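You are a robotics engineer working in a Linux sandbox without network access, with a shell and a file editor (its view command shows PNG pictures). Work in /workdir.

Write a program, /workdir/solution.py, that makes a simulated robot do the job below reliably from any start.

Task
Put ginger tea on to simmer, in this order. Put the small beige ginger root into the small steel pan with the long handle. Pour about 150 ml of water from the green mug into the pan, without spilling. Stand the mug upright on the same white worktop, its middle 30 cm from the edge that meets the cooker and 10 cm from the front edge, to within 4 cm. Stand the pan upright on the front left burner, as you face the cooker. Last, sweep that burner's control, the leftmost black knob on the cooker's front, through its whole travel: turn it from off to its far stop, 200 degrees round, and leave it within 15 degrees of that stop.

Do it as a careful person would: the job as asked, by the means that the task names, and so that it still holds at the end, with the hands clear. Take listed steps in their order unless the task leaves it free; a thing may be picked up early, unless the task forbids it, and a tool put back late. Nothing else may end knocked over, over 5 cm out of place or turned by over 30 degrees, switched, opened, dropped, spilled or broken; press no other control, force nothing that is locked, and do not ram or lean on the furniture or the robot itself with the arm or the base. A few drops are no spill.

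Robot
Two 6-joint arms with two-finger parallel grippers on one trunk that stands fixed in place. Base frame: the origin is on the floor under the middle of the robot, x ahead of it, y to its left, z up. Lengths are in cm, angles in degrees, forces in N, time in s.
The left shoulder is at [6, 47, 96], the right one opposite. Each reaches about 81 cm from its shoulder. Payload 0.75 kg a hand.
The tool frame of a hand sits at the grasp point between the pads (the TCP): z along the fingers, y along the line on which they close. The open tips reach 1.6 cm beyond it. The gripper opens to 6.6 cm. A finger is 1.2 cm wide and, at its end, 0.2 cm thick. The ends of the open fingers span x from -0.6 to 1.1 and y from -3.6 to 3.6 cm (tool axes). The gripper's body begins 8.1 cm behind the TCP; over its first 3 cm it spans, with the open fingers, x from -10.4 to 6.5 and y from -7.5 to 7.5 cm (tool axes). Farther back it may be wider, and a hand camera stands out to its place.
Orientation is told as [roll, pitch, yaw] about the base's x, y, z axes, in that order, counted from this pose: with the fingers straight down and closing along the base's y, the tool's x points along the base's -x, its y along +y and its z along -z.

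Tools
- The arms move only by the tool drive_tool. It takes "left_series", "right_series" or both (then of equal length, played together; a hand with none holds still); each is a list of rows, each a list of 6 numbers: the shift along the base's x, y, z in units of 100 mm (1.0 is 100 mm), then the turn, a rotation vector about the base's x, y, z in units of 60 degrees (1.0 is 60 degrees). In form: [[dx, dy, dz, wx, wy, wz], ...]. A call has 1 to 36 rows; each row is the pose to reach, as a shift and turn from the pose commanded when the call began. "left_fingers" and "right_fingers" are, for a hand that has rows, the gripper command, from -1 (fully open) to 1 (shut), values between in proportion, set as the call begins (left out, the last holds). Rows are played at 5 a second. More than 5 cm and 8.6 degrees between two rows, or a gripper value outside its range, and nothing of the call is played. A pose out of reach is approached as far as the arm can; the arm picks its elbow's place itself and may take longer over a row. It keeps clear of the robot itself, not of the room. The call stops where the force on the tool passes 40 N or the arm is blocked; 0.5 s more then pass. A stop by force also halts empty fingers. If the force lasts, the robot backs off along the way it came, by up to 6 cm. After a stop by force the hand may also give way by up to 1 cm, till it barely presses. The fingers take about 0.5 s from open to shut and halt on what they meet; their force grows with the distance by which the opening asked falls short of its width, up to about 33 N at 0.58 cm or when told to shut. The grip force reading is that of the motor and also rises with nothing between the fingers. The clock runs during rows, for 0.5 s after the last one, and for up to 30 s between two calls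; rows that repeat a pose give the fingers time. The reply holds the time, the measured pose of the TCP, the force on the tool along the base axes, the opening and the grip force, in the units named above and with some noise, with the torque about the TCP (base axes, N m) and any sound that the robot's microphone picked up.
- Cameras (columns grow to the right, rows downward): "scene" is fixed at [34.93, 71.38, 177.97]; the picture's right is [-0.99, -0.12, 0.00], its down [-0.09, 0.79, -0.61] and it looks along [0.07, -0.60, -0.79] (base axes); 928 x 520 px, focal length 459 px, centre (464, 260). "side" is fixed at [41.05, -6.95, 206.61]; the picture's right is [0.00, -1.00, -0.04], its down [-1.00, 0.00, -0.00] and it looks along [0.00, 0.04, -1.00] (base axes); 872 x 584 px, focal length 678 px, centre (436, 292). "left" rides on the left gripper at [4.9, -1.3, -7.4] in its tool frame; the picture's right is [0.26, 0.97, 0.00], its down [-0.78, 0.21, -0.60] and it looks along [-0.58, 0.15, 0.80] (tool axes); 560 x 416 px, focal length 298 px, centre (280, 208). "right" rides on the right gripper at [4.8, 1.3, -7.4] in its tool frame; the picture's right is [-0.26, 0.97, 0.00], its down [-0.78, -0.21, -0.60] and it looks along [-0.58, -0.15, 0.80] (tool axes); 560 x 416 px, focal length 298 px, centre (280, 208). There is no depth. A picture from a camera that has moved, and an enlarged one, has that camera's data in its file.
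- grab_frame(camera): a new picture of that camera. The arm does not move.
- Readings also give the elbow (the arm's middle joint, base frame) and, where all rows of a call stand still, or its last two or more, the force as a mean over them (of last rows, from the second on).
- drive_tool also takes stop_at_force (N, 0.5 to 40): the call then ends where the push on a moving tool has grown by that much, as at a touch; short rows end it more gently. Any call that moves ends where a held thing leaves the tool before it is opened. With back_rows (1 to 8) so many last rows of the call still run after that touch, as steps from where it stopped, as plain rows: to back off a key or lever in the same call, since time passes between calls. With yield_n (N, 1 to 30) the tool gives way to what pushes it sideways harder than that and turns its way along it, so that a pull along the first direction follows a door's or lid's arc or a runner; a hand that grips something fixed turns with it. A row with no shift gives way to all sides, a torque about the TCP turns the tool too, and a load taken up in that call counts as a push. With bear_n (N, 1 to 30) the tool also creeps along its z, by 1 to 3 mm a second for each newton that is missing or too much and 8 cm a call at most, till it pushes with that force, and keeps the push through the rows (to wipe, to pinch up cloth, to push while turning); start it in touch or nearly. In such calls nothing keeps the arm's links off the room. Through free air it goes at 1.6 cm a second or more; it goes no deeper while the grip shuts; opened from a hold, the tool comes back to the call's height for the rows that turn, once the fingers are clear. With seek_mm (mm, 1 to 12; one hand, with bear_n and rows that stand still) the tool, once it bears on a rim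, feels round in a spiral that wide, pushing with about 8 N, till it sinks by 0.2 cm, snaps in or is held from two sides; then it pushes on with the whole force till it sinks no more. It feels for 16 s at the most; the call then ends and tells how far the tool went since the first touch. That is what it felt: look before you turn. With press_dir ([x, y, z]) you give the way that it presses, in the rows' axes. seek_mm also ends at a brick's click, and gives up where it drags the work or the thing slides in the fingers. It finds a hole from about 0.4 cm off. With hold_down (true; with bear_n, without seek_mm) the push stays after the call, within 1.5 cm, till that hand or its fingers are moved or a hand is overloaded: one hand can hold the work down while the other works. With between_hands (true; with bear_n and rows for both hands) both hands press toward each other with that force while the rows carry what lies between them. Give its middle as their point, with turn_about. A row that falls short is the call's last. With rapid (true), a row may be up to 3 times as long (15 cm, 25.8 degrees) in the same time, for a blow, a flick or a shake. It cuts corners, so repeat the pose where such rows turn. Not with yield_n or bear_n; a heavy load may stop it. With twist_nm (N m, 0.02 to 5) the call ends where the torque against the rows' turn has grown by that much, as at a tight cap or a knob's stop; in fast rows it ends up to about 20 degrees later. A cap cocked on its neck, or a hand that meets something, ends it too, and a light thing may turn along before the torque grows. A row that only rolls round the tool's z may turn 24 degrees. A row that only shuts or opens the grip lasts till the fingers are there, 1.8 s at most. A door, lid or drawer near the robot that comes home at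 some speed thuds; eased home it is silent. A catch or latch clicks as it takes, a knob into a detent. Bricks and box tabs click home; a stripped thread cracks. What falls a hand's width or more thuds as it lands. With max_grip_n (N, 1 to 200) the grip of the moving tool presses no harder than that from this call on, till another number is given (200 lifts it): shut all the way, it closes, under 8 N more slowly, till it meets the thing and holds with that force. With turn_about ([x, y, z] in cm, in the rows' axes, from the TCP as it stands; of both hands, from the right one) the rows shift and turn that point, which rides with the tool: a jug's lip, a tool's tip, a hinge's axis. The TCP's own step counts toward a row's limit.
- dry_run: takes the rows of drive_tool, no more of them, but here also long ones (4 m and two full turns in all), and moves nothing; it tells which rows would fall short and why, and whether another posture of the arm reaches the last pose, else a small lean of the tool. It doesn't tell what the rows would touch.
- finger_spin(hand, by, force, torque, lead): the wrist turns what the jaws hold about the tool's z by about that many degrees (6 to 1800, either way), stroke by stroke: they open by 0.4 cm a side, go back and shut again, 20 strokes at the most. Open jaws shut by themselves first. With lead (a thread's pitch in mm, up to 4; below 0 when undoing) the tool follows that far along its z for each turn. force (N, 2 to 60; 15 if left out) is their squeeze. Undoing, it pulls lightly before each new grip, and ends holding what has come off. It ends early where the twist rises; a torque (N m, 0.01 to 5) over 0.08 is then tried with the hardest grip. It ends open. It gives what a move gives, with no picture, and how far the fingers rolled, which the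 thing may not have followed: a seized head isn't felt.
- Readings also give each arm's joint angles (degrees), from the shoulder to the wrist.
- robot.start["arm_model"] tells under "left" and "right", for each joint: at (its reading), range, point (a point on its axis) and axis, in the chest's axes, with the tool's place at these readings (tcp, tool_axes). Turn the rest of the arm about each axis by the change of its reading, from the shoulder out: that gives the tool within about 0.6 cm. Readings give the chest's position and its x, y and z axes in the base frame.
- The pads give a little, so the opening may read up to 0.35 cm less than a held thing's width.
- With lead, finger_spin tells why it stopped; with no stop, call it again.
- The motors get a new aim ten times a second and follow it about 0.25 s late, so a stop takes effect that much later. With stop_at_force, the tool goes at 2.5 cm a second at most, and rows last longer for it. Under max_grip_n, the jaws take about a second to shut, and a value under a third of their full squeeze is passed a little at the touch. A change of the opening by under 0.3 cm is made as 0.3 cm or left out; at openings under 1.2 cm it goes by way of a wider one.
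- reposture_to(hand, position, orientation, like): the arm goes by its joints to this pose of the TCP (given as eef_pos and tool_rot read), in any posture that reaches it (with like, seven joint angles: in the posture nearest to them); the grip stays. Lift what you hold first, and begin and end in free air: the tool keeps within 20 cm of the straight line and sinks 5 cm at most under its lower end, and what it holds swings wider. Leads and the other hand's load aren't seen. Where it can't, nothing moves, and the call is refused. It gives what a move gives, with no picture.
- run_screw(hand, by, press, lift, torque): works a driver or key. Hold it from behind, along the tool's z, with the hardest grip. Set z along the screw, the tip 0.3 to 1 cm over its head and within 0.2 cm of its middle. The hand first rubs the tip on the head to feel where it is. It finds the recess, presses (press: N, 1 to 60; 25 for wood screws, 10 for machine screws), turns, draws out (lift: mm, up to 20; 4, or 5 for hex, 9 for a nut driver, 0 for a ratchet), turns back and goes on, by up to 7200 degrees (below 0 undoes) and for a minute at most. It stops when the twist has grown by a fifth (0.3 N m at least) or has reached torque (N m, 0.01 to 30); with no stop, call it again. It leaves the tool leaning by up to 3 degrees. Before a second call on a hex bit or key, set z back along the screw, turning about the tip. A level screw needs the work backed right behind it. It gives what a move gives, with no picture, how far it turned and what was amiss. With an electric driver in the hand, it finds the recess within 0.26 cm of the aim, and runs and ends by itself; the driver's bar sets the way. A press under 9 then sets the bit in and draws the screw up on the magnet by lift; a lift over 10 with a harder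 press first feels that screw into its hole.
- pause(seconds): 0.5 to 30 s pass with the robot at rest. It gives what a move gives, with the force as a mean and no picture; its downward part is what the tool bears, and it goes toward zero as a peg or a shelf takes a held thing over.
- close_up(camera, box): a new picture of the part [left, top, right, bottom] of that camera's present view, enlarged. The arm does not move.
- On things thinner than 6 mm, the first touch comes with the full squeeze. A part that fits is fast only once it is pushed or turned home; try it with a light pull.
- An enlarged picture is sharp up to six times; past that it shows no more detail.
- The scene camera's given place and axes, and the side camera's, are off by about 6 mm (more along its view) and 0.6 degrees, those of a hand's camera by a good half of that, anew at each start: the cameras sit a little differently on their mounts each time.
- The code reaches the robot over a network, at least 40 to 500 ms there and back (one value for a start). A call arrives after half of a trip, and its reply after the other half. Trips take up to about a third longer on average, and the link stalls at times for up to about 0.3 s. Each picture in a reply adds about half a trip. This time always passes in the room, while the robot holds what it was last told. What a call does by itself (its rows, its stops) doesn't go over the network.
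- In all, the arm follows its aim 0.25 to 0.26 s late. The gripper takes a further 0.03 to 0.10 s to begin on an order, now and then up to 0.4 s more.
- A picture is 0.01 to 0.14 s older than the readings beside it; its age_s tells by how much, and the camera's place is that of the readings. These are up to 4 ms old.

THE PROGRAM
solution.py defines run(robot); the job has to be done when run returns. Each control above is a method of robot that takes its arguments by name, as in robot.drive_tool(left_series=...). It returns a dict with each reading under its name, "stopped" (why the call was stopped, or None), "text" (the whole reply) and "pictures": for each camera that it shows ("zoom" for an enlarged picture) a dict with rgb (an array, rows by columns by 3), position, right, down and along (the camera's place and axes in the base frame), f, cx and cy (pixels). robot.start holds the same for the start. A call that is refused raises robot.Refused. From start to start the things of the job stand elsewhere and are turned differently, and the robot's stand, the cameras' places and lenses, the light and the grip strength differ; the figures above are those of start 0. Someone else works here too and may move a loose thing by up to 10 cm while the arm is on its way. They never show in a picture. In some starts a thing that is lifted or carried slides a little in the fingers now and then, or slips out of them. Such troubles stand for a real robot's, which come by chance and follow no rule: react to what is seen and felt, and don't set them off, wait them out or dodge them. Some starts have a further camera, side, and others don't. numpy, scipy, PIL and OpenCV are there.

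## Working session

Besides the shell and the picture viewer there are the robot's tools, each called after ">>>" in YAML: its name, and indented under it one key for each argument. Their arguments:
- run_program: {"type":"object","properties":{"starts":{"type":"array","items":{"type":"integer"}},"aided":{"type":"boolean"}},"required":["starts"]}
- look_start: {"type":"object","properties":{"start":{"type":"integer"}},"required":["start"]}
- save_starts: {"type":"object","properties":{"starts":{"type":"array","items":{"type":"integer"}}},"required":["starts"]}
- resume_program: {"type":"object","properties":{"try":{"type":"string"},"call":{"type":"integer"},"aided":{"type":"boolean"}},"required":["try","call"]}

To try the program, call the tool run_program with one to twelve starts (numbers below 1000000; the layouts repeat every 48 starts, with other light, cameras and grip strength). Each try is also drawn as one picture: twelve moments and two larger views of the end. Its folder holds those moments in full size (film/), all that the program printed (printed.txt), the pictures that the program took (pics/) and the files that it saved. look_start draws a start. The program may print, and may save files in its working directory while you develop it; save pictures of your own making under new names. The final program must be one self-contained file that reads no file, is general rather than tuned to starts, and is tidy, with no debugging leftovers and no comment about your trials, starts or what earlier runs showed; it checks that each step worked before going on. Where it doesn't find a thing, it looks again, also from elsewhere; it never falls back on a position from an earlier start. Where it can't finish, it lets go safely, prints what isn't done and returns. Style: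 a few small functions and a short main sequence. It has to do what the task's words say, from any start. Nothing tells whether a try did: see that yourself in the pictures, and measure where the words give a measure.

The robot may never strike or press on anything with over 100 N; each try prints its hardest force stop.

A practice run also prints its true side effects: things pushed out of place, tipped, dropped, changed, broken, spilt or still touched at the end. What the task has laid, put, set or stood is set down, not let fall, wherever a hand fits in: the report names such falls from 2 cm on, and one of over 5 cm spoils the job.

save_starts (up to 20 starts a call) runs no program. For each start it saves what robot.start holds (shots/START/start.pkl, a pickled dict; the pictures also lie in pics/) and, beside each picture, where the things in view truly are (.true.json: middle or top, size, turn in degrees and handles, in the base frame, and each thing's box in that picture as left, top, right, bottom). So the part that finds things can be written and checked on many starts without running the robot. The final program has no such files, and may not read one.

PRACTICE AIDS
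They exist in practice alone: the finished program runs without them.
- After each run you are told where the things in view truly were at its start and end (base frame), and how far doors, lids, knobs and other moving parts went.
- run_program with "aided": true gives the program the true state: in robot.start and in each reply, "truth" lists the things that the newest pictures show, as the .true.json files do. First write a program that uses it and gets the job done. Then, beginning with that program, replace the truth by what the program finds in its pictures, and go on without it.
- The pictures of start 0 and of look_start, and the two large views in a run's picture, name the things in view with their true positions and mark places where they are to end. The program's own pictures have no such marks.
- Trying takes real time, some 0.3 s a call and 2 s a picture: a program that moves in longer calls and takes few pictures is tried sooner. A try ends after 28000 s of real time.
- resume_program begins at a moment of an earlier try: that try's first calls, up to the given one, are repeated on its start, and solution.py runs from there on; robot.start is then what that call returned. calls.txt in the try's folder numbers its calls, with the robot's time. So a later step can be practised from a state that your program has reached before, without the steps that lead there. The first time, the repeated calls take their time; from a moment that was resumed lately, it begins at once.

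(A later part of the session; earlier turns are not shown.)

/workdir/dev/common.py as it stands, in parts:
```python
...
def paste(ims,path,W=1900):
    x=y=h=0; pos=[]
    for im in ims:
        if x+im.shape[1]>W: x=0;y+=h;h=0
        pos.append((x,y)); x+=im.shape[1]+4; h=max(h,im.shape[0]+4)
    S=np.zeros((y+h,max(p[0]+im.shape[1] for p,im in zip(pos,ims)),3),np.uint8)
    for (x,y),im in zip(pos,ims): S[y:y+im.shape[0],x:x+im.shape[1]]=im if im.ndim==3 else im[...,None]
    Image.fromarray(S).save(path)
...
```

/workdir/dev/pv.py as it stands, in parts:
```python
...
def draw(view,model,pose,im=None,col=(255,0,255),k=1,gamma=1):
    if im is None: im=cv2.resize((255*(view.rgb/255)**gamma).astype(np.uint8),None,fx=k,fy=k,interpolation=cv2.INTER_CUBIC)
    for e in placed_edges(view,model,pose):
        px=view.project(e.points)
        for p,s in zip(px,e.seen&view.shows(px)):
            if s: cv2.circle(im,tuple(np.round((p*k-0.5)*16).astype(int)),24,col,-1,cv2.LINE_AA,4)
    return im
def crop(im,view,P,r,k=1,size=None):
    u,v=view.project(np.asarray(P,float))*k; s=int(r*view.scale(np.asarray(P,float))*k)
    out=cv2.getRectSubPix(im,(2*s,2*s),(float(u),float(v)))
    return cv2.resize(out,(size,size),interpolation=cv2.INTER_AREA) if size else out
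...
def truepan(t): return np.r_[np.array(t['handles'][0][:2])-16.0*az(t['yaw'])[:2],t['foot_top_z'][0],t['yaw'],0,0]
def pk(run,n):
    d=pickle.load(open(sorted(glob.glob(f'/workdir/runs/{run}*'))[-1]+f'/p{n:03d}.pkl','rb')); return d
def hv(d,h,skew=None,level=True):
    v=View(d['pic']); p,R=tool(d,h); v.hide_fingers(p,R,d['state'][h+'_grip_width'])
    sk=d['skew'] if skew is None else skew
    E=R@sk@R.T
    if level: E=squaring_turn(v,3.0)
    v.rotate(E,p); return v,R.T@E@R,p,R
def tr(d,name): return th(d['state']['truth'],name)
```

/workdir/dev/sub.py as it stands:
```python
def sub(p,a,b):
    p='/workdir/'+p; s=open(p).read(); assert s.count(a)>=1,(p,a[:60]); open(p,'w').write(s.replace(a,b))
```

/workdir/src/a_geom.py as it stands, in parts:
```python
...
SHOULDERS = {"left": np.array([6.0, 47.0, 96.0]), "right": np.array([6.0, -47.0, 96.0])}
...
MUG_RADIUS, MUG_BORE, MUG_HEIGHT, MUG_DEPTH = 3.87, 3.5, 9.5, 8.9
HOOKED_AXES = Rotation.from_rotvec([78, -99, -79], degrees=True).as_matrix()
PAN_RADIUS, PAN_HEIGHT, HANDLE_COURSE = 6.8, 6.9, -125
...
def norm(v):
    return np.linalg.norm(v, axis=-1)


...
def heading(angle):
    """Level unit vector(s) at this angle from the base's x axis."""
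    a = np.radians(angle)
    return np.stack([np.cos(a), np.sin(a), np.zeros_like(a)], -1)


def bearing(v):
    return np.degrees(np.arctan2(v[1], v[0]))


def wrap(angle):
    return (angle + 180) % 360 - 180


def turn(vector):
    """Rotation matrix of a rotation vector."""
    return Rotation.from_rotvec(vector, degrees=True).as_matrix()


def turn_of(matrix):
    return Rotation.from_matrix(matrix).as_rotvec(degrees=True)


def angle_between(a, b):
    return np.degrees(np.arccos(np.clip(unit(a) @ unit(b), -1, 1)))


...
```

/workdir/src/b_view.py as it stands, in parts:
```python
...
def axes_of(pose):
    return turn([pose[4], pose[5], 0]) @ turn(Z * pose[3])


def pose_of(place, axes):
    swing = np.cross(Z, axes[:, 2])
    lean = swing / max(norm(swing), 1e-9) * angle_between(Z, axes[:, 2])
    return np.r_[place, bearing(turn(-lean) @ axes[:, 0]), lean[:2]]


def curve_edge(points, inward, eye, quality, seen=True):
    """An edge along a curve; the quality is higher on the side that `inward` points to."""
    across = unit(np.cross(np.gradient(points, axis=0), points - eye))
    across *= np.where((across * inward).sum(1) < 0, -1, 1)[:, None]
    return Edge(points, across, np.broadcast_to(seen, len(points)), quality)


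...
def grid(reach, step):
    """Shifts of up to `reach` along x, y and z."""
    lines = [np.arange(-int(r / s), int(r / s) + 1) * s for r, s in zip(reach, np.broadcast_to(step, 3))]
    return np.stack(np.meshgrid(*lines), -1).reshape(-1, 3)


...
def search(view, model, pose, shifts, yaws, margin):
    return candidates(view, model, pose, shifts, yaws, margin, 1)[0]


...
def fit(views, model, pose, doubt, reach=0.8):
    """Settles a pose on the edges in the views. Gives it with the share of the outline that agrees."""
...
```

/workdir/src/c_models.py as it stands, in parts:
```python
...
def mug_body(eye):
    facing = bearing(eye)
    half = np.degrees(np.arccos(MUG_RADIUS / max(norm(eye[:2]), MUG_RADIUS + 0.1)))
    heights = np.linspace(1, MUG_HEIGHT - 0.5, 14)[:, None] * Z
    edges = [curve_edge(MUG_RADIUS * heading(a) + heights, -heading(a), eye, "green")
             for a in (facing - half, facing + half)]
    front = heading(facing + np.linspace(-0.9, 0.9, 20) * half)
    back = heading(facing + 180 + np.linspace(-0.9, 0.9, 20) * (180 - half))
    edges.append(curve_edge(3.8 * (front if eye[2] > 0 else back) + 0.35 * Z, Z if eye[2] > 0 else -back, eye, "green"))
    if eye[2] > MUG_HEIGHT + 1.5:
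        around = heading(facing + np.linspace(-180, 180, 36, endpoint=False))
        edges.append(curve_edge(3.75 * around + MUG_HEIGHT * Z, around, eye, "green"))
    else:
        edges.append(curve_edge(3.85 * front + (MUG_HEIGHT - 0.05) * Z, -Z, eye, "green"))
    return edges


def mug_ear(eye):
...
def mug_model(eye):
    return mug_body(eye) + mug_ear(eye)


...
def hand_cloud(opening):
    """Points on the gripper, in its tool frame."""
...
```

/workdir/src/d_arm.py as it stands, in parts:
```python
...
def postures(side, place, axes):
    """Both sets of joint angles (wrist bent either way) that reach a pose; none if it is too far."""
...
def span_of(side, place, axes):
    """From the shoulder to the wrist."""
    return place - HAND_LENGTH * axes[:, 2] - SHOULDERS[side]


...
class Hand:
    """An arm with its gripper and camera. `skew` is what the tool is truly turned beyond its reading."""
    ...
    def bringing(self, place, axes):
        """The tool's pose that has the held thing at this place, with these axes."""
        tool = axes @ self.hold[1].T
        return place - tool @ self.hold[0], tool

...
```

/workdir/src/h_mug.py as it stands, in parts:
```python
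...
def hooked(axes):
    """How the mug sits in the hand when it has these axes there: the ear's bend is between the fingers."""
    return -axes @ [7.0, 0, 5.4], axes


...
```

View /workdir/dev/a.png

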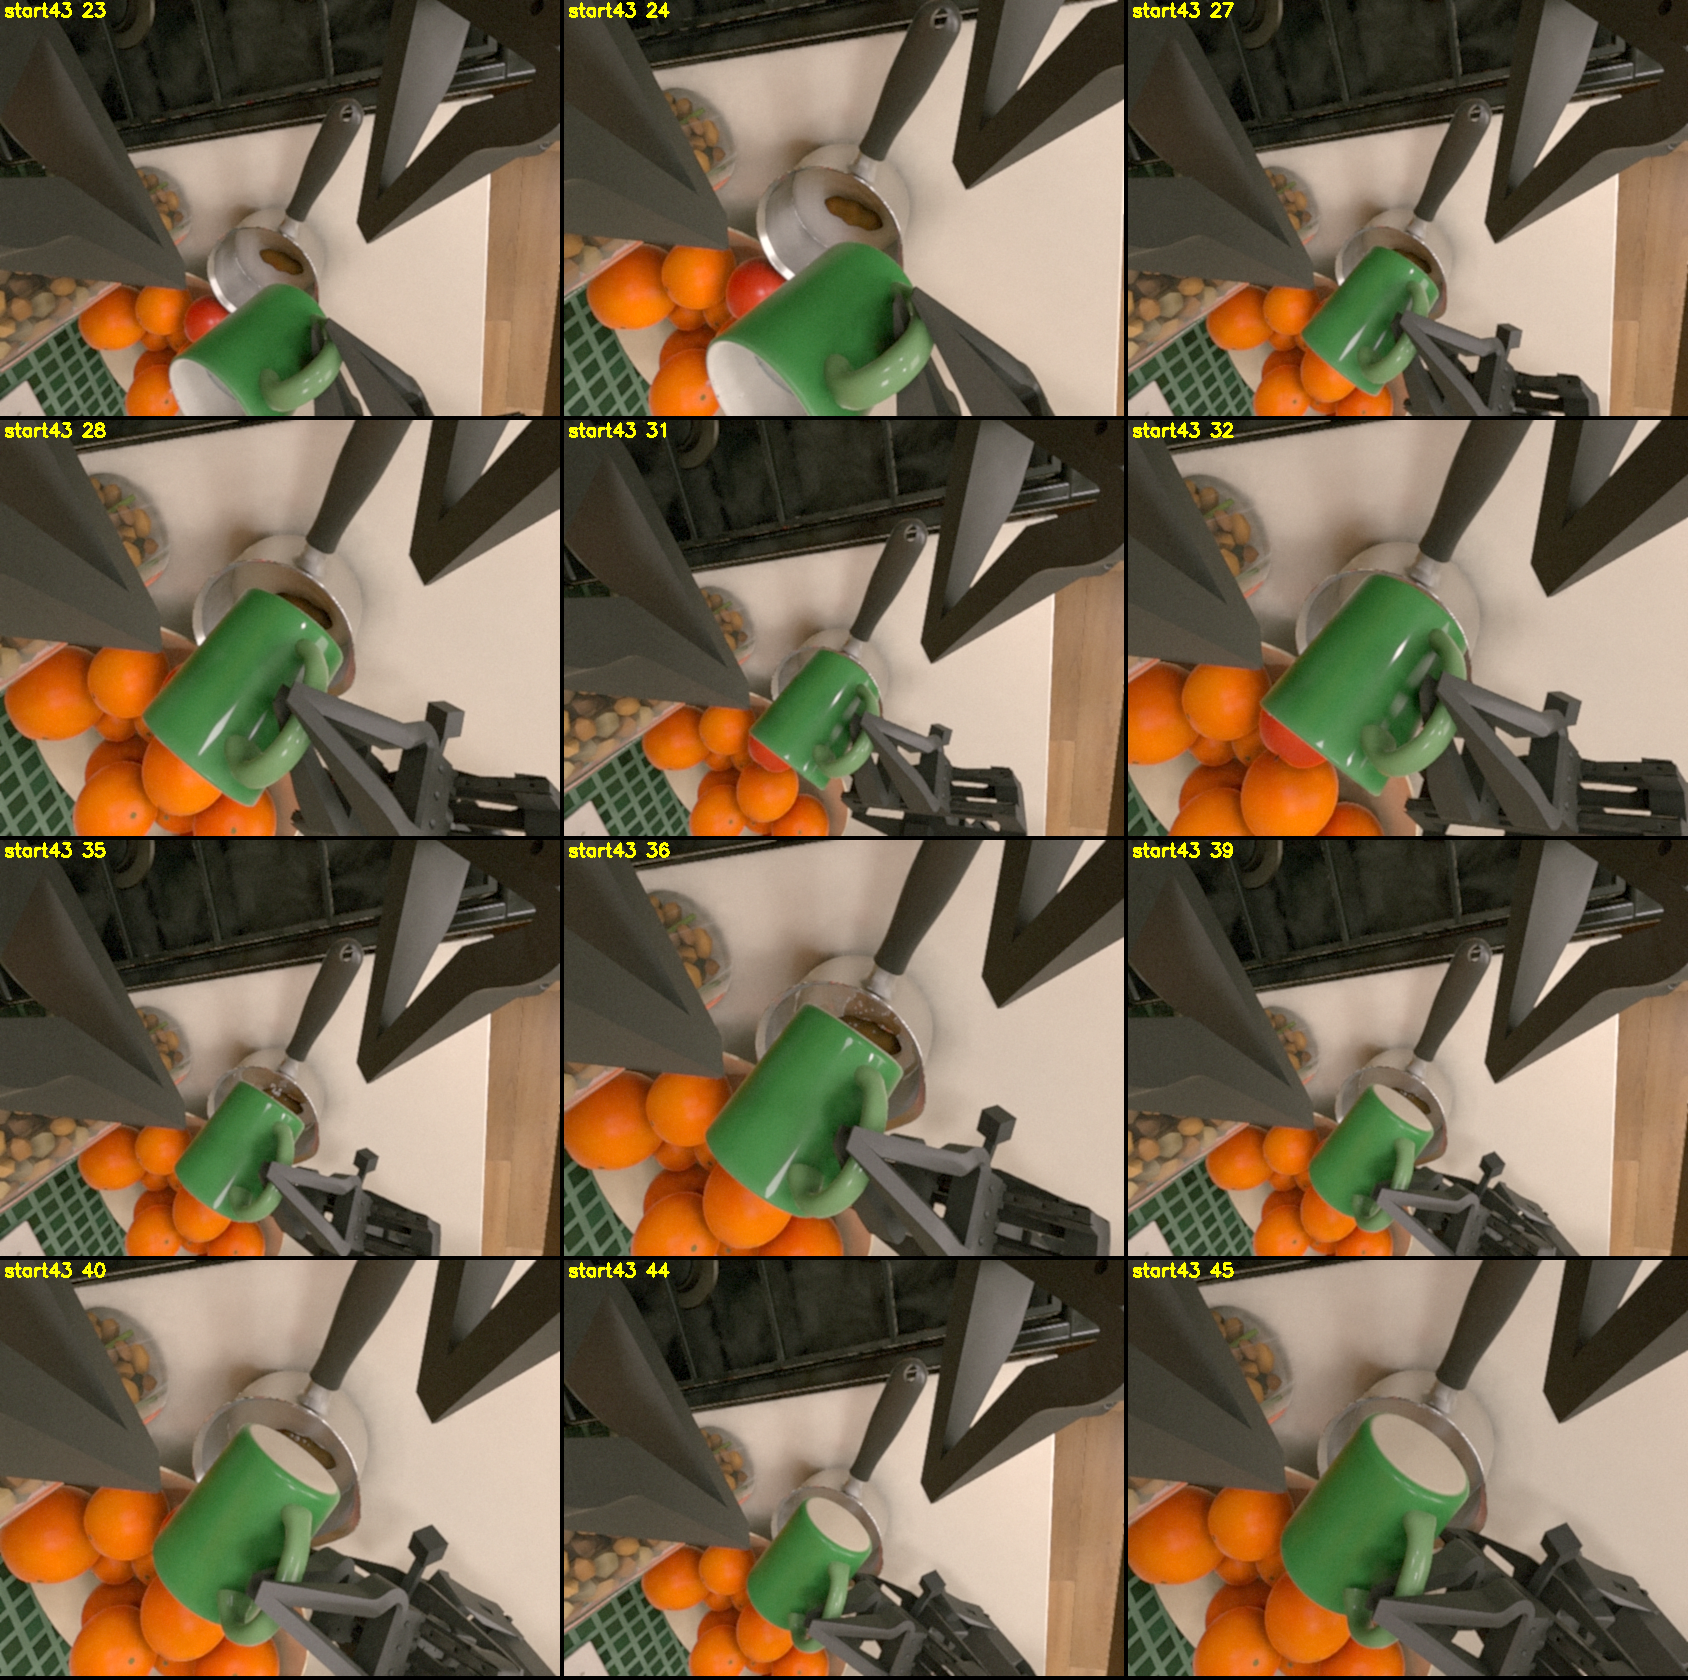

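```bash
cd /workdir && cat dev/sub.py; cat > dev/ed.py <<'EOF'
from sub import sub
sub('src/c_models.py', '''    edges.append(curve_edge(3.8 * (front if eye[2] > 0 else back) + 0.35 * Z, Z if eye[2] > 0 else -back, eye, "green"))
''', '''    around = heading(facing + np.linspace(-180, 180, 36, endpoint=False))
    if eye[2] > -2:
        foot = curve_edge(3.32 * front + 0.55 * Z, Z, eye, "green")
        edges.append(foot._replace(points=foot.points - 0.55 * foot.inward))
    else:
        edges.append(curve_edge(3.35 * around, around, eye, "green"))
''')
sub('src/c_models.py', '''    back = heading(facing + 180 + np.linspace(-0.9, 0.9, 20) * (180 - half))
''', '')
sub('src/c_models.py', '''        around = heading(facing + np.linspace(-180, 180, 36, endpoint=False))
        edges.append(curve_edge(3.75''', '''        edges.append(curve_edge(3.75''')
EOF
cd dev && python3 ed.py; cat > t20.py <<'EOF'
from pv import *
np.set_printoptions(precision=2, suppress=True, linewidth=200)
run='040_start43'; ims=[]
pan=truepan(tr(pk(run,8),'milk pan')); c=bearing(pan[:3]-SHOULDERS['left'])-8
v,sk,p,R=hv(pk(run,8),'right'); b,s=fit([v],pan_bowl,search(v,pan_bowl,pan,grid((3,3,0),.3),[0],.3),[2,2,1,0,0,0],.6); print('pan',b[:3]-pan[:3],s,turn_of(sk))
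for n in (24,28,32,36,40,45):
    d=pk(run,n); t=tr(pk(run,n+1),'mug')
    v,_,p,R=hv(d,'right',level=False)
    A=turn(-heading(c)*t['tilt'])@turn(Z*(c+240)); g=pose_of(np.array(t['centre'])-A@[1.9,0,4.75]+b[:3]-pan[:3],A)
    for off in (0,-9,9):
        g2=pose_of(g[:3],turn(-heading(c)*off)@A)
        sp=search(v,mug_body,g2,grid((2,2,2),.5),[0],.5)
        m,s=fit([v],mug_model,sp,[2,2,2,8,12,12],.8)
        m,s=fit([v],mug_model,m,[2,2,2,8,12,12],.5)
        print(n,t['tilt'],off,'tilt %.1f dir %.0f spin %.0f'%(norm(m[4:]),wrap(bearing(m[4:])-c-180),wrap(m[3]-c-240)),'%.2f'%s,m[:3]+axes_of(m)@[1.9,0,4.75]-b[:3]-np.array(t['centre'])+pan[:3])
    ims.append(crop(draw(v,mug_model,m,k=2,gamma=.7),v,m[:3]+axes_of(m)@[1,0,4.7],8.5,2,540))
paste(ims,'/workdir/dev/a.png',1700)
EOF
python3 t20.py
```

```text
def sub(p,a,b):
    p='/workdir/'+p; s=open(p).read(); assert s.count(a)>=1,(p,a[:60]); open(p,'w').write(s.replace(a,b))
pan [ 0.95  0.14 -0.35] 0.49577480033694427 [-0.67 -0.4   1.42]
24 18 0 tilt 15.6 dir -58 spin -4 0.33 [-1.66 -0.93  1.97]
24 18 -9 tilt 12.3 dir -79 spin 2 0.31 [-1.3  -0.63  0.8 ]
24 18 9 tilt 25.1 dir -37 spin -1 0.32 [-1.06 -0.42  1.62]
28 42 0 tilt 41.4 dir -2 spin 9 0.63 [-0.17  0.34 -0.58]
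28 42 -9 tilt 41.4 dir -2 spin 8 0.63 [-0.17  0.34 -0.58]
28 42 9 tilt 41.4 dir -2 spin 9 0.63 [-0.17  0.34 -0.58]
32 40 0 tilt 40.1 dir -2 spin -0 0.61 [-0.17  0.37 -0.61]
32 40 -9 tilt 40.0 dir -2 spin -0 0.61 [-0.17  0.37 -0.61]
32 40 9 tilt 40.1 dir -2 spin -0 0.61 [-0.17  0.37 -0.61]
36 53 0 tilt 50.6 dir 1 spin 2 0.64 [-0.13  0.48 -0.61]
36 53 -9 tilt 50.6 dir 1 spin 2 0.64 [-0.13  0.48 -0.61]
36 53 9 tilt 50.6 dir 1 spin 2 0.64 [-0.13  0.48 -0.61]
40 69 0 tilt 69.0 dir 0 spin 1 0.46 [-0.12  0.44 -0.58]
40 69 -9 tilt 69.0 dir 0 spin 1 0.46 [-0.12  0.44 -0.58]
40 69 9 tilt 69.0 dir 0 spin 1 0.46 [-0.12  0.44 -0.58]
45 80 0 tilt 79.9 dir 0 spin -2 0.41 [-0.04  0.41 -0.56]
45 80 -9 tilt 79.9 dir 0 spin -2 0.41 [-0.04  0.41 -0.56]
45 80 9 tilt 86.5 dir -3 spin 1 0.26 [ 0.66  0.84 -2.07]
```

View /workdir/dev/a.png

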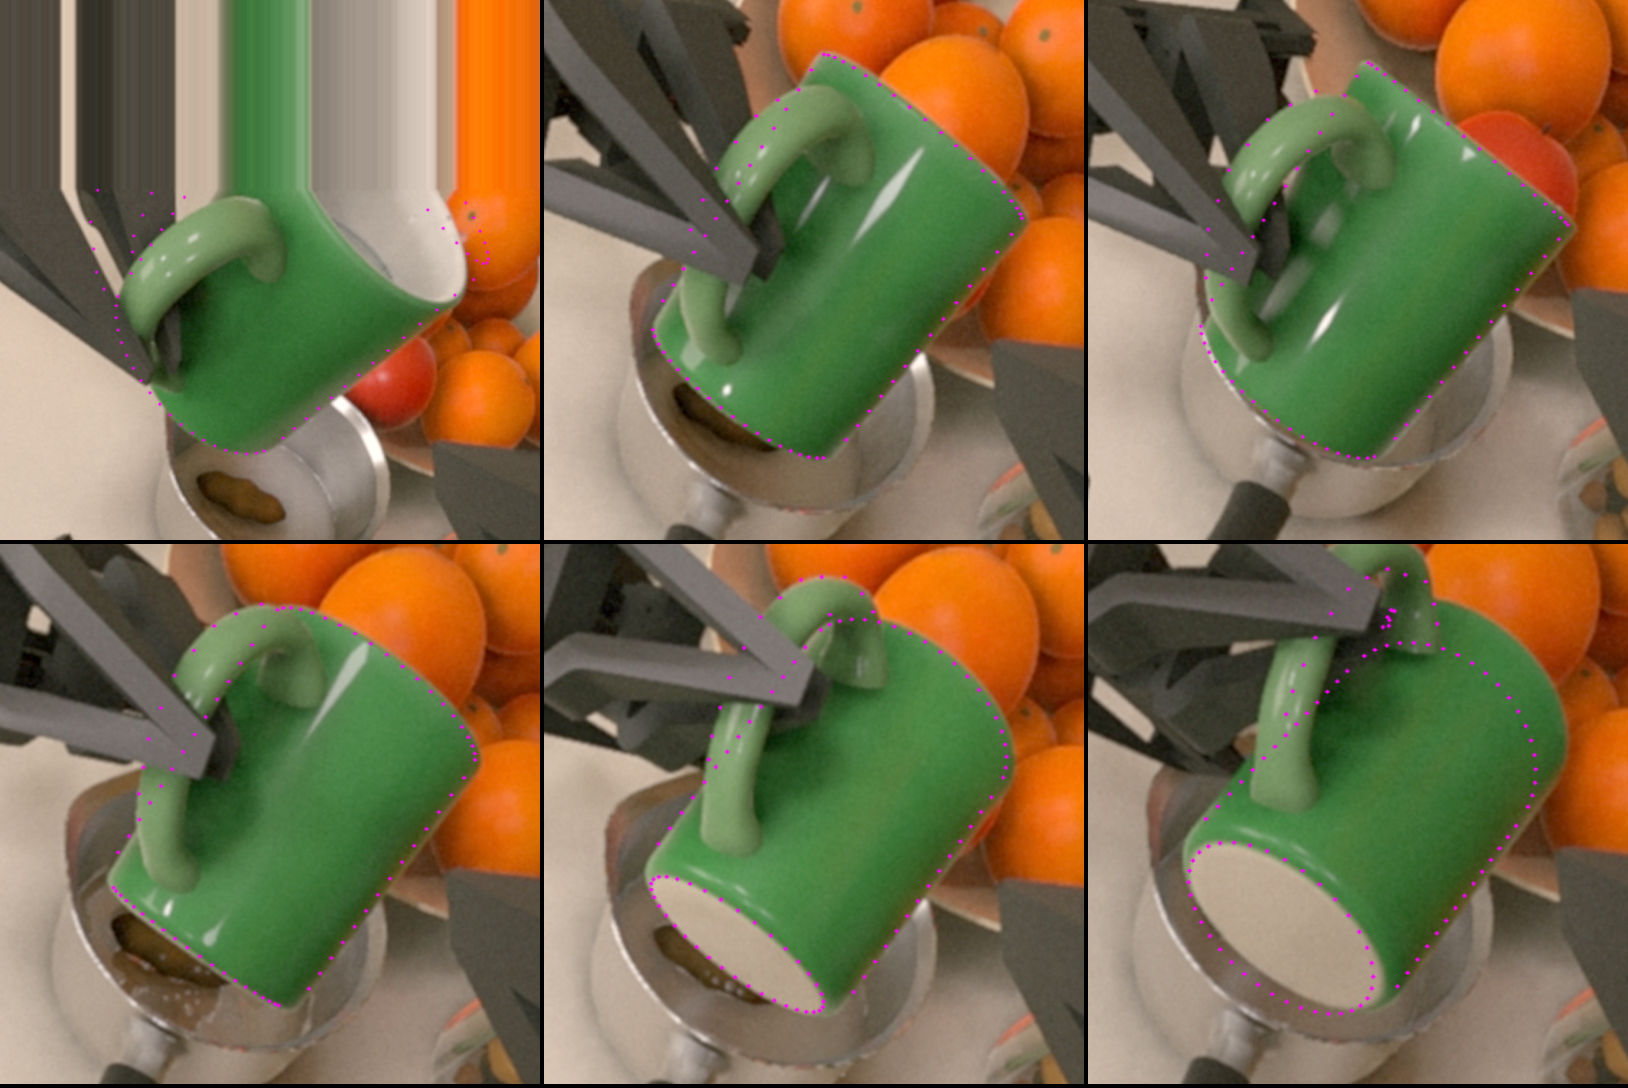

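```bash
cd /workdir/dev && cat > ed.py <<'EOF'
from sub import sub
sub('src/c_models.py', '''    around = heading(facing + np.linspace(-180, 180, 36, endpoint=False))
    if eye[2] > -2:
''', '''    if eye[2] > 0:
''')
sub('src/c_models.py', '''        edges.append(curve_edge(3.35 * around, around, eye, "green"))
''', '''        bare = heading(facing + np.linspace(-1, 1, 24) * min(70 - 5 * eye[2], 115))
        edges.append(curve_edge(3.35 * bare, bare + Z, eye, "green"))
''')
sub('src/c_models.py', '''        edges.append(curve_edge(3.75''', '''        around = heading(facing + np.linspace(-180, 180, 36, endpoint=False))
        edges.append(curve_edge(3.75''')
EOF
python3 ed.py; sed -i 's/^    ims.append.*/    L=d["state"]; pl,Rl=tool(d,"left"); print("   hold",turn_of(Rl.T@axes_of(m)@HOOKED_AXES.T), axes_of(m).T@(pl-m[:3]+b[:3]-pan[:3]))/; s/for off in (0,-9,9)/for off in (9,0)/; $d' t20.py; python3 t20.py
cat > t21.py <<'EOF'
from pv import *
np.set_printoptions(precision=0, suppress=True, linewidth=200)
class H: side='left'; bringing=Hand.bringing
def pp(hand, pan, tilt, dc, psi):
    course = bearing(pan[:3] - SHOULDERS[hand.side]) + dc
    ahead, left = heading(course), heading(course + 90)
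    lean = turn(-ahead * tilt)
    aside = MUG_HEIGHT / 2 * np.sin(np.radians(max(tilt, 30))) + 0.7
    edge = pan[:3] - aside * left + (PAN_HEIGHT + 0.8) * Z
    return hand.bringing(edge - MUG_RADIUS * lean @ left, lean @ turn(Z * (course + 270+psi)))
for slip in (-10,0,20,30):
  h=H(); h.hold=hooked(turn(slip*Y)@HOOKED_AXES)
  for dc,psi in ((-8,-30),(0,-30),(8,-30),(0,-40),(0,-15)):
    out=[]
    for C in ((31,-19),(31,6),(41,-9)):
        pan=np.r_[C[0]+25.5,C[1]+16.8,91.4]
        qs=[]
        for t in (15,45,76):
            P=pp(h,pan,t,dc,psi); o=postures('left',*P); qs.append(o[0][4:] if o else np.zeros(3))
        out.append('%s %s %.0f'%(qs[0],qs[2],max(norm(span_of('left',*pp(h,pan,t,dc,psi))) for t in (15,45,76))))
    print(slip,dc,psi,' | '.join(out))
EOF
python3 t21.py
```

```text
pan [ 0.95  0.14 -0.35] 0.49577480033694427 [-0.67 -0.4   1.42]
24 18 9 tilt 25.1 dir -37 spin -1 0.32 [-1.06 -0.42  1.62]
24 18 0 tilt 15.6 dir -58 spin -4 0.33 [-1.66 -0.93  1.97]
   hold [ 9.16 14.62  2.61] [4.23 0.41 3.75]
28 42 9 tilt 41.4 dir -2 spin 9 0.63 [-0.17  0.34 -0.58]
28 42 0 tilt 41.4 dir -2 spin 9 0.63 [-0.17  0.34 -0.58]
   hold [-2.67 21.22 -0.8 ] [6.94 0.27 5.94]
32 40 9 tilt 40.1 dir -2 spin -0 0.61 [-0.17  0.37 -0.61]
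32 40 0 tilt 40.1 dir -2 spin -0 0.61 [-0.17  0.37 -0.61]
   hold [-2.77 21.83 -2.29] [6.85 0.26 5.83]
36 53 9 tilt 50.6 dir 1 spin 2 0.64 [-0.13  0.48 -0.61]
36 53 0 tilt 50.6 dir 1 spin 2 0.64 [-0.13  0.48 -0.61]
   hold [-4.68 24.44 -0.39] [7.1  0.4  5.94]
40 69 9 tilt 64.7 dir -0 spin -0 0.56 [ 0.23  0.87 -0.99]
40 69 0 tilt 64.7 dir -0 spin -0 0.56 [ 0.24  0.87 -1.  ]
   hold [-4.82 28.56  2.33] [7.72 1.   5.77]
45 80 9 tilt 78.6 dir -0 spin -3 0.45 [ 0.13  0.63 -0.77]
45 80 0 tilt 78.3 dir -0 spin -3 0.46 [ 0.17  0.68 -0.82]
   hold [-5.42 27.84  0.15] [7.63 0.92 5.48]
-10 -8 -30 [ 57.  31. -75.] [109.  55. -68.] 54 | [  79.   25. -100.] [115.  65. -85.] 40 | [ 54.  33. -71.] [107.  54. -65.] 55
-10 0 -30 [ 43.  23. -58.] [117.  46. -77.] 54 | [ 76.  14. -91.] [125.  57. -92.] 40 | [ 39.  25. -54.] [115.  45. -74.] 55
-10 8 -30 [ 17.  19. -28.] [129.  39. -88.] 55 | [ 35.   4. -46.] [ 137.   50. -101.] 42 | [ 15.  22. -26.] [127.  37. -85.] 56
-10 0 -40 [ 64.  31. -83.] [126.  57. -90.] 53 | [  87.   27. -110.] [ 129.   70. -103.] 40 | [ 60.  33. -79.] [125.  55. -88.] 55
-10 0 -15 [-5. 26. -3.] [ 90.  35. -43.] 56 | [-30.  12.  24.] [109.  40. -67.] 43 | [-4. 29. -4.] [ 86.  35. -38.] 57
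0 -8 -30 [  88.   30. -105.] [126.  53. -83.] 52 | [ 109.   32. -130.] [131.  66. -96.] 38 | [  84.   30. -100.] [125.  51. -81.] 53
0 0 -30 [  88.   19. -103.] [137.  47. -94.] 52 | [ 125.   22. -141.] [ 142.   60. -105.] 38 | [ 82.  19. -95.] [136.  45. -92.] 53
0 8 -30 [ 81.   8. -92.] [ 151.   42. -108.] 53 | [ 157.   14. -169.] [ 156.   56. -115.] 39 | [ 65.   9. -76.] [ 150.   40. -106.] 54
0 0 -40 [  92.   33. -111.] [ 142.   60. -102.] 52 | [ 113.   36. -135.] [ 144.   75. -112.] 38 | [  89.   32. -106.] [ 141.   58. -101.] 53
0 0 -15 [-3.  8. -5.] [117.  28. -69.] 53 | [-146.    8.  140.] [133.  38. -89.] 40 | [-1. 10. -7.] [113.  27. -65.] 55
20 -8 -30 [ 127.   46. -142.] [ 159.   59. -108.] 50 | [ 136.   57. -157.] [ 160.   75. -114.] 36 | [ 125.   45. -139.] [ 159.   56. -108.] 52
20 0 -30 [ 139.   39. -152.] [ 171.   57. -120.] 50 | [ 150.   51. -166.] [ 172.   74. -123.] 36 | [ 137.   37. -149.] [ 171.   54. -120.] 52
20 8 -30 [ 155.   32. -166.] [-177.   56. -132.] 51 | [ 165.   47. -178.] [-176.   73. -132.] 37 | [ 153.   30. -164.] [-177.   53. -132.] 52
20 0 -40 [ 126.   50. -143.] [ 169.   70. -119.] 51 | [ 135.   61. -158.] [ 169.   89. -123.] 37 | [ 125.   48. -140.] [ 169.   67. -119.] 52
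20 0 -15 [ 171.   24. -180.] [ 176.   34. -123.] 51 | [-180.   39.  172.] [ 177.   49. -125.] 37 | [ 170.   22. -178.] [ 175.   32. -122.] 52
30 -8 -30 [ 136.   57. -150.] [ 173.   64. -117.] 50 | [ 141.   70. -162.] [ 174.   82. -119.] 36 | [ 134.   55. -147.] [ 173.   61. -117.] 52
30 0 -30 [ 147.   51. -159.] [-176.   63. -128.] 50 | [ 153.   65. -170.] [-175.   82. -128.] 36 | [ 145.   48. -157.] [-176.   60. -128.] 52
30 8 -30 [ 159.   45. -170.] [-166.   63. -139.] 51 | [ 166.   62. -179.] [-165.   82. -136.] 37 | [ 158.   43. -169.] [-165.   60. -140.] 53
30 0 -40 [ 135.   60. -149.] [-179.   75. -125.] 51 | [ 140.   74. -163.] [-179.   96. -125.] 37 | [ 134.   58. -147.] [-180.   72. -125.] 53
30 0 -15 [171.  38. 180.] [-167.   43. -137.] 51 | [178.  55. 174.] [-168.   59. -135.] 37 | [ 171.   36. -179.] [-167.   40. -138.] 52
```

```bash
cd /workdir/dev && sed -i 's/((-8,-30),(0,-30),(8,-30),(0,-40),(0,-15))/((-16,-30),(-24,-30),(-24,-22))/; s/(-10,0,20,30)/(-10,10,35)/' t21.py && python3 t21.py
cat > t22.py <<'EOF'
from pv import *
np.set_printoptions(precision=2, suppress=True, linewidth=200)
run='040_start43'
pan=truepan(tr(pk(run,8),'milk pan')); c=bearing(pan[:3]-SHOULDERS['left'])-8
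v,sk,p,R=hv(pk(run,8),'right'); b,s=fit([v],pan_bowl,search(v,pan_bowl,pan,grid((3,3,0),.3),[0],.3),[2,2,1,0,0,0],.6)
D=[(hv(pk(run,n),'right',level=False)[0],tr(pk(run,n+1),'mug')) for n in (28,32,36,40,45)]
def mk(r,z,span,thr):
    def model(eye):
        e=mug_model(eye)
        if eye[2]<thr:
            bare=heading(bearing(eye)+np.linspace(-1,1,36,endpoint=False)*(span if eye[2]<-2.5 else 70))
            e[2]=curve_edge(r*bare+z*Z,bare+(Z if eye[2]>-2.5 else 0),eye,'green')
        return e
    return model
for r,z,span,thr in ((3.35,0,180,0),(3.45,0,180,0),(3.45,0.1,180,0),(3.45,0.1,115,0),(3.55,0.15,115,0),(3.45,0,180,-2.5)):
    out=[]
    for v,t in D:
        A=turn(-heading(c)*t['tilt'])@turn(Z*(c+240)); g=pose_of(np.array(t['centre'])-A@[1.9,0,4.75]+b[:3]-pan[:3],A)
        M=mk(r,z,span,thr); m=search(v,mug_body,g,grid((2,2,2),.5),[0],.5)
        for reach in (.8,.5): m,s=fit([v],M,m,[2,2,2,8,12,12],reach)
        e=m[:3]+axes_of(m)@[1.9,0,4.75]-b[:3]-np.array(t['centre'])+pan[:3]
        out.append('%+.1f %.2f z%.1f e%.0f'%(norm(m[4:])-t['tilt'],s,e[2],((v.eye-m[:3])@axes_of(m))[2]))
    print(r,z,span,thr,' | '.join(out))
EOF
python3 t22.py
```

```text
-10 -16 -30 [ 63.  41. -85.] [102.  63. -60.] 56 | [  78.   37. -104.] [108.  73. -79.] 42 | [ 61.  42. -81.] [101.  62. -56.] 57
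-10 -24 -30 [ 66.  51. -90.] [ 98.  72. -52.] 58 | [  76.   49. -108.] [102.  81. -74.] 45 | [ 64.  52. -87.] [ 95.  71. -45.] 60
-10 -24 -22 [ 60.  43. -81.] [ 89.  68. -40.] 59 | [ 74.  38. -99.] [ 96.  74. -65.] 46 | [ 58.  44. -78.] [0. 0. 0.] 60
10 -16 -30 [ 104.   47. -123.] [133.  60. -86.] 52 | [ 114.   53. -140.] [135.  74. -98.] 38 | [ 101.   46. -119.] [132.  58. -84.] 53
10 -24 -30 [  97.   57. -118.] [124.  65. -77.] 54 | [ 104.   62. -135.] [126.  80. -90.] 40 | [  96.   57. -115.] [123.  63. -74.] 55
10 -24 -22 [ 100.   47. -119.] [118.  57. -70.] 54 | [ 110.   52. -136.] [122.  70. -85.] 40 | [  98.   46. -116.] [116.  56. -67.] 55
35 -16 -30 [ 130.   69. -144.] [ 170.   67. -111.] 51 | [ 133.   82. -158.] [ 170.   86. -114.] 37 | [ 129.   67. -142.] [ 170.   64. -110.] 53
35 -24 -30 [ 123.   75. -137.] [ 160.   69. -100.] 52 | [ 124.   88. -152.] [ 160.   87. -106.] 38 | [ 122.   74. -134.] [ 160.   66. -100.] 54
35 -24 -22 [ 129.   68. -143.] [ 158.   59. -101.] 50 | [ 131.   81. -156.] [ 159.   76. -106.] 36 | [ 128.   66. -140.] [ 158.   56. -100.] 52
3.35 0 180 0 -0.6 0.63 z-0.6 e6 | +0.1 0.61 z-0.6 e9 | -2.4 0.64 z-0.6 e2 | +0.0 0.46 z-0.6 e-7 | -0.1 0.41 z-0.6 e-12
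3.45 0 180 0 -0.6 0.63 z-0.6 e6 | +0.1 0.61 z-0.6 e9 | -2.4 0.64 z-0.6 e2 | -0.6 0.44 z-0.6 e-7 | -2.0 0.42 z-0.8 e-11
3.45 0.1 180 0 -0.6 0.63 z-0.6 e6 | +0.1 0.61 z-0.6 e9 | -2.4 0.64 z-0.6 e2 | -0.7 0.40 z-0.5 e-7 | -2.8 0.41 z-0.8 e-11
3.45 0.1 115 0 -0.6 0.63 z-0.6 e6 | +0.1 0.61 z-0.6 e9 | -2.4 0.64 z-0.6 e2 | -4.4 0.48 z-0.8 e-5 | -3.0 0.49 z-0.8 e-11
3.55 0.15 115 0 -0.6 0.63 z-0.6 e6 | +0.1 0.61 z-0.6 e9 | -2.4 0.64 z-0.6 e2 | -4.9 0.44 z-0.7 e-5 | -4.7 0.45 z-0.9 e-10
3.45 0 180 -2.5 -0.6 0.63 z-0.6 e6 | +0.1 0.61 z-0.6 e9 | -2.4 0.64 z-0.6 e2 | -0.6 0.44 z-0.6 e-7 | -2.0 0.42 z-0.8 e-11
```

```bash
cd /workdir/dev && cat > ed.py <<'EOF'
from sub import sub
sub('src/c_models.py', '''    if eye[2] > 0:
''', '''    around = heading(facing + np.linspace(-180, 180, 36, endpoint=False))
    if eye[2] > -2.5:
''')
sub('src/c_models.py', '''        bare = heading(facing + np.linspace(-1, 1, 24) * min(70 - 5 * eye[2], 115))
        edges.append(curve_edge(3.35 * bare, bare + Z, eye, "green"))
''', '''        edges.append(curve_edge(3.35 * around, around, eye, "green"))
''')
sub('src/c_models.py', '''        around = heading(facing + np.linspace(-180, 180, 36, endpoint=False))
        edges.append(curve_edge(3.75''', '''        edges.append(curve_edge(3.75''')
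EOF
python3 ed.py
cat > t23.py <<'EOF'
from pv import *
np.set_printoptions(precision=1, suppress=True, linewidth=200)
class H: side='left'; bringing=Hand.bringing
cl=hand_cloud(0.8)
for slip in (-10,0,20,30):
  h=H(); h.hold=hooked(turn(slip*Y)@HOOKED_AXES)
  for yaw in (135,150,165):
    out=[]
    for C in ((31,-19),(31,6),(41,-9)):
        P=h.bringing(np.r_[C[0]+10,C[1]+30,91.4],turn(Z*yaw)); o=postures('left',*P)
        out.append('%s %.0f'%(o[0][4:].round() if o else None,norm(span_of('left',*P))))
    print(slip,yaw,'course %.0f dip %.0f roll %.0f low %.1f'%(bearing(P[1][:,2]),angle_between(Z,P[1][:,2])-90,np.degrees(np.arcsin(P[1][2,1])),(P[0]+cl@P[1].T)[:,2].min()-91.4),' | '.join(out))
EOF
python3 t23.py
```

```text
-10 135 course -120 dip 28 roll 23 low 2.6 [  62.   82. -147.] 43 | [  41.  104. -167.] 41 | [  55.   98. -147.] 50
-10 150 course -105 dip 28 roll 23 low 2.6 [  71.   66. -145.] 38 | [  49.   94. -163.] 36 | [  61.   83. -145.] 45
-10 165 course -90 dip 28 roll 23 low 2.6 [  83.   50. -144.] 34 | [  58.   83. -159.] 31 | [  70.   67. -144.] 40
0 135 course -125 dip 19 roll 23 low 1.1 [  66.   90. -150.] 44 | [  43.  112. -168.] 42 | [  60.  106. -147.] 52
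0 150 course -110 dip 19 roll 23 low 1.1 [  77.   75. -151.] 39 | [  51.  101. -165.] 37 | [  67.   91. -148.] 46
0 165 course -95 dip 19 roll 23 low 1.1 [  91.   60. -154.] 34 | [  61.   91. -164.] 32 | [  76.   76. -150.] 41
20 135 course -133 dip 1 roll 23 low -1.4 [  75.  106. -154.] 47 | [  47.  126. -170.] 44 | [  71.  121. -144.] 54
20 150 course -118 dip 1 roll 23 low -1.4 [  85.   94. -159.] 41 | [  55.  116. -170.] 40 | [  76.  107. -151.] 48
20 165 course -103 dip 1 roll 23 low -1.4 [  99.   82. -166.] 36 | [  64.  106. -171.] 34 | [  85.   94. -157.] 43
30 135 course -136 dip -8 roll 23 low -2.8 [  80.  114. -154.] 48 | [  49.  133. -170.] 45 | [  79.  128. -141.] 55
30 150 course -121 dip -8 roll 23 low -2.8 [  88.  103. -161.] 42 | [  57.  123. -171.] 40 | [  81.  115. -151.] 50
30 165 course -106 dip -8 roll 23 low -2.8 [ 101.   93. -169.] 37 | [  66.  114. -174.] 35 | [  89.  103. -159.] 44
```

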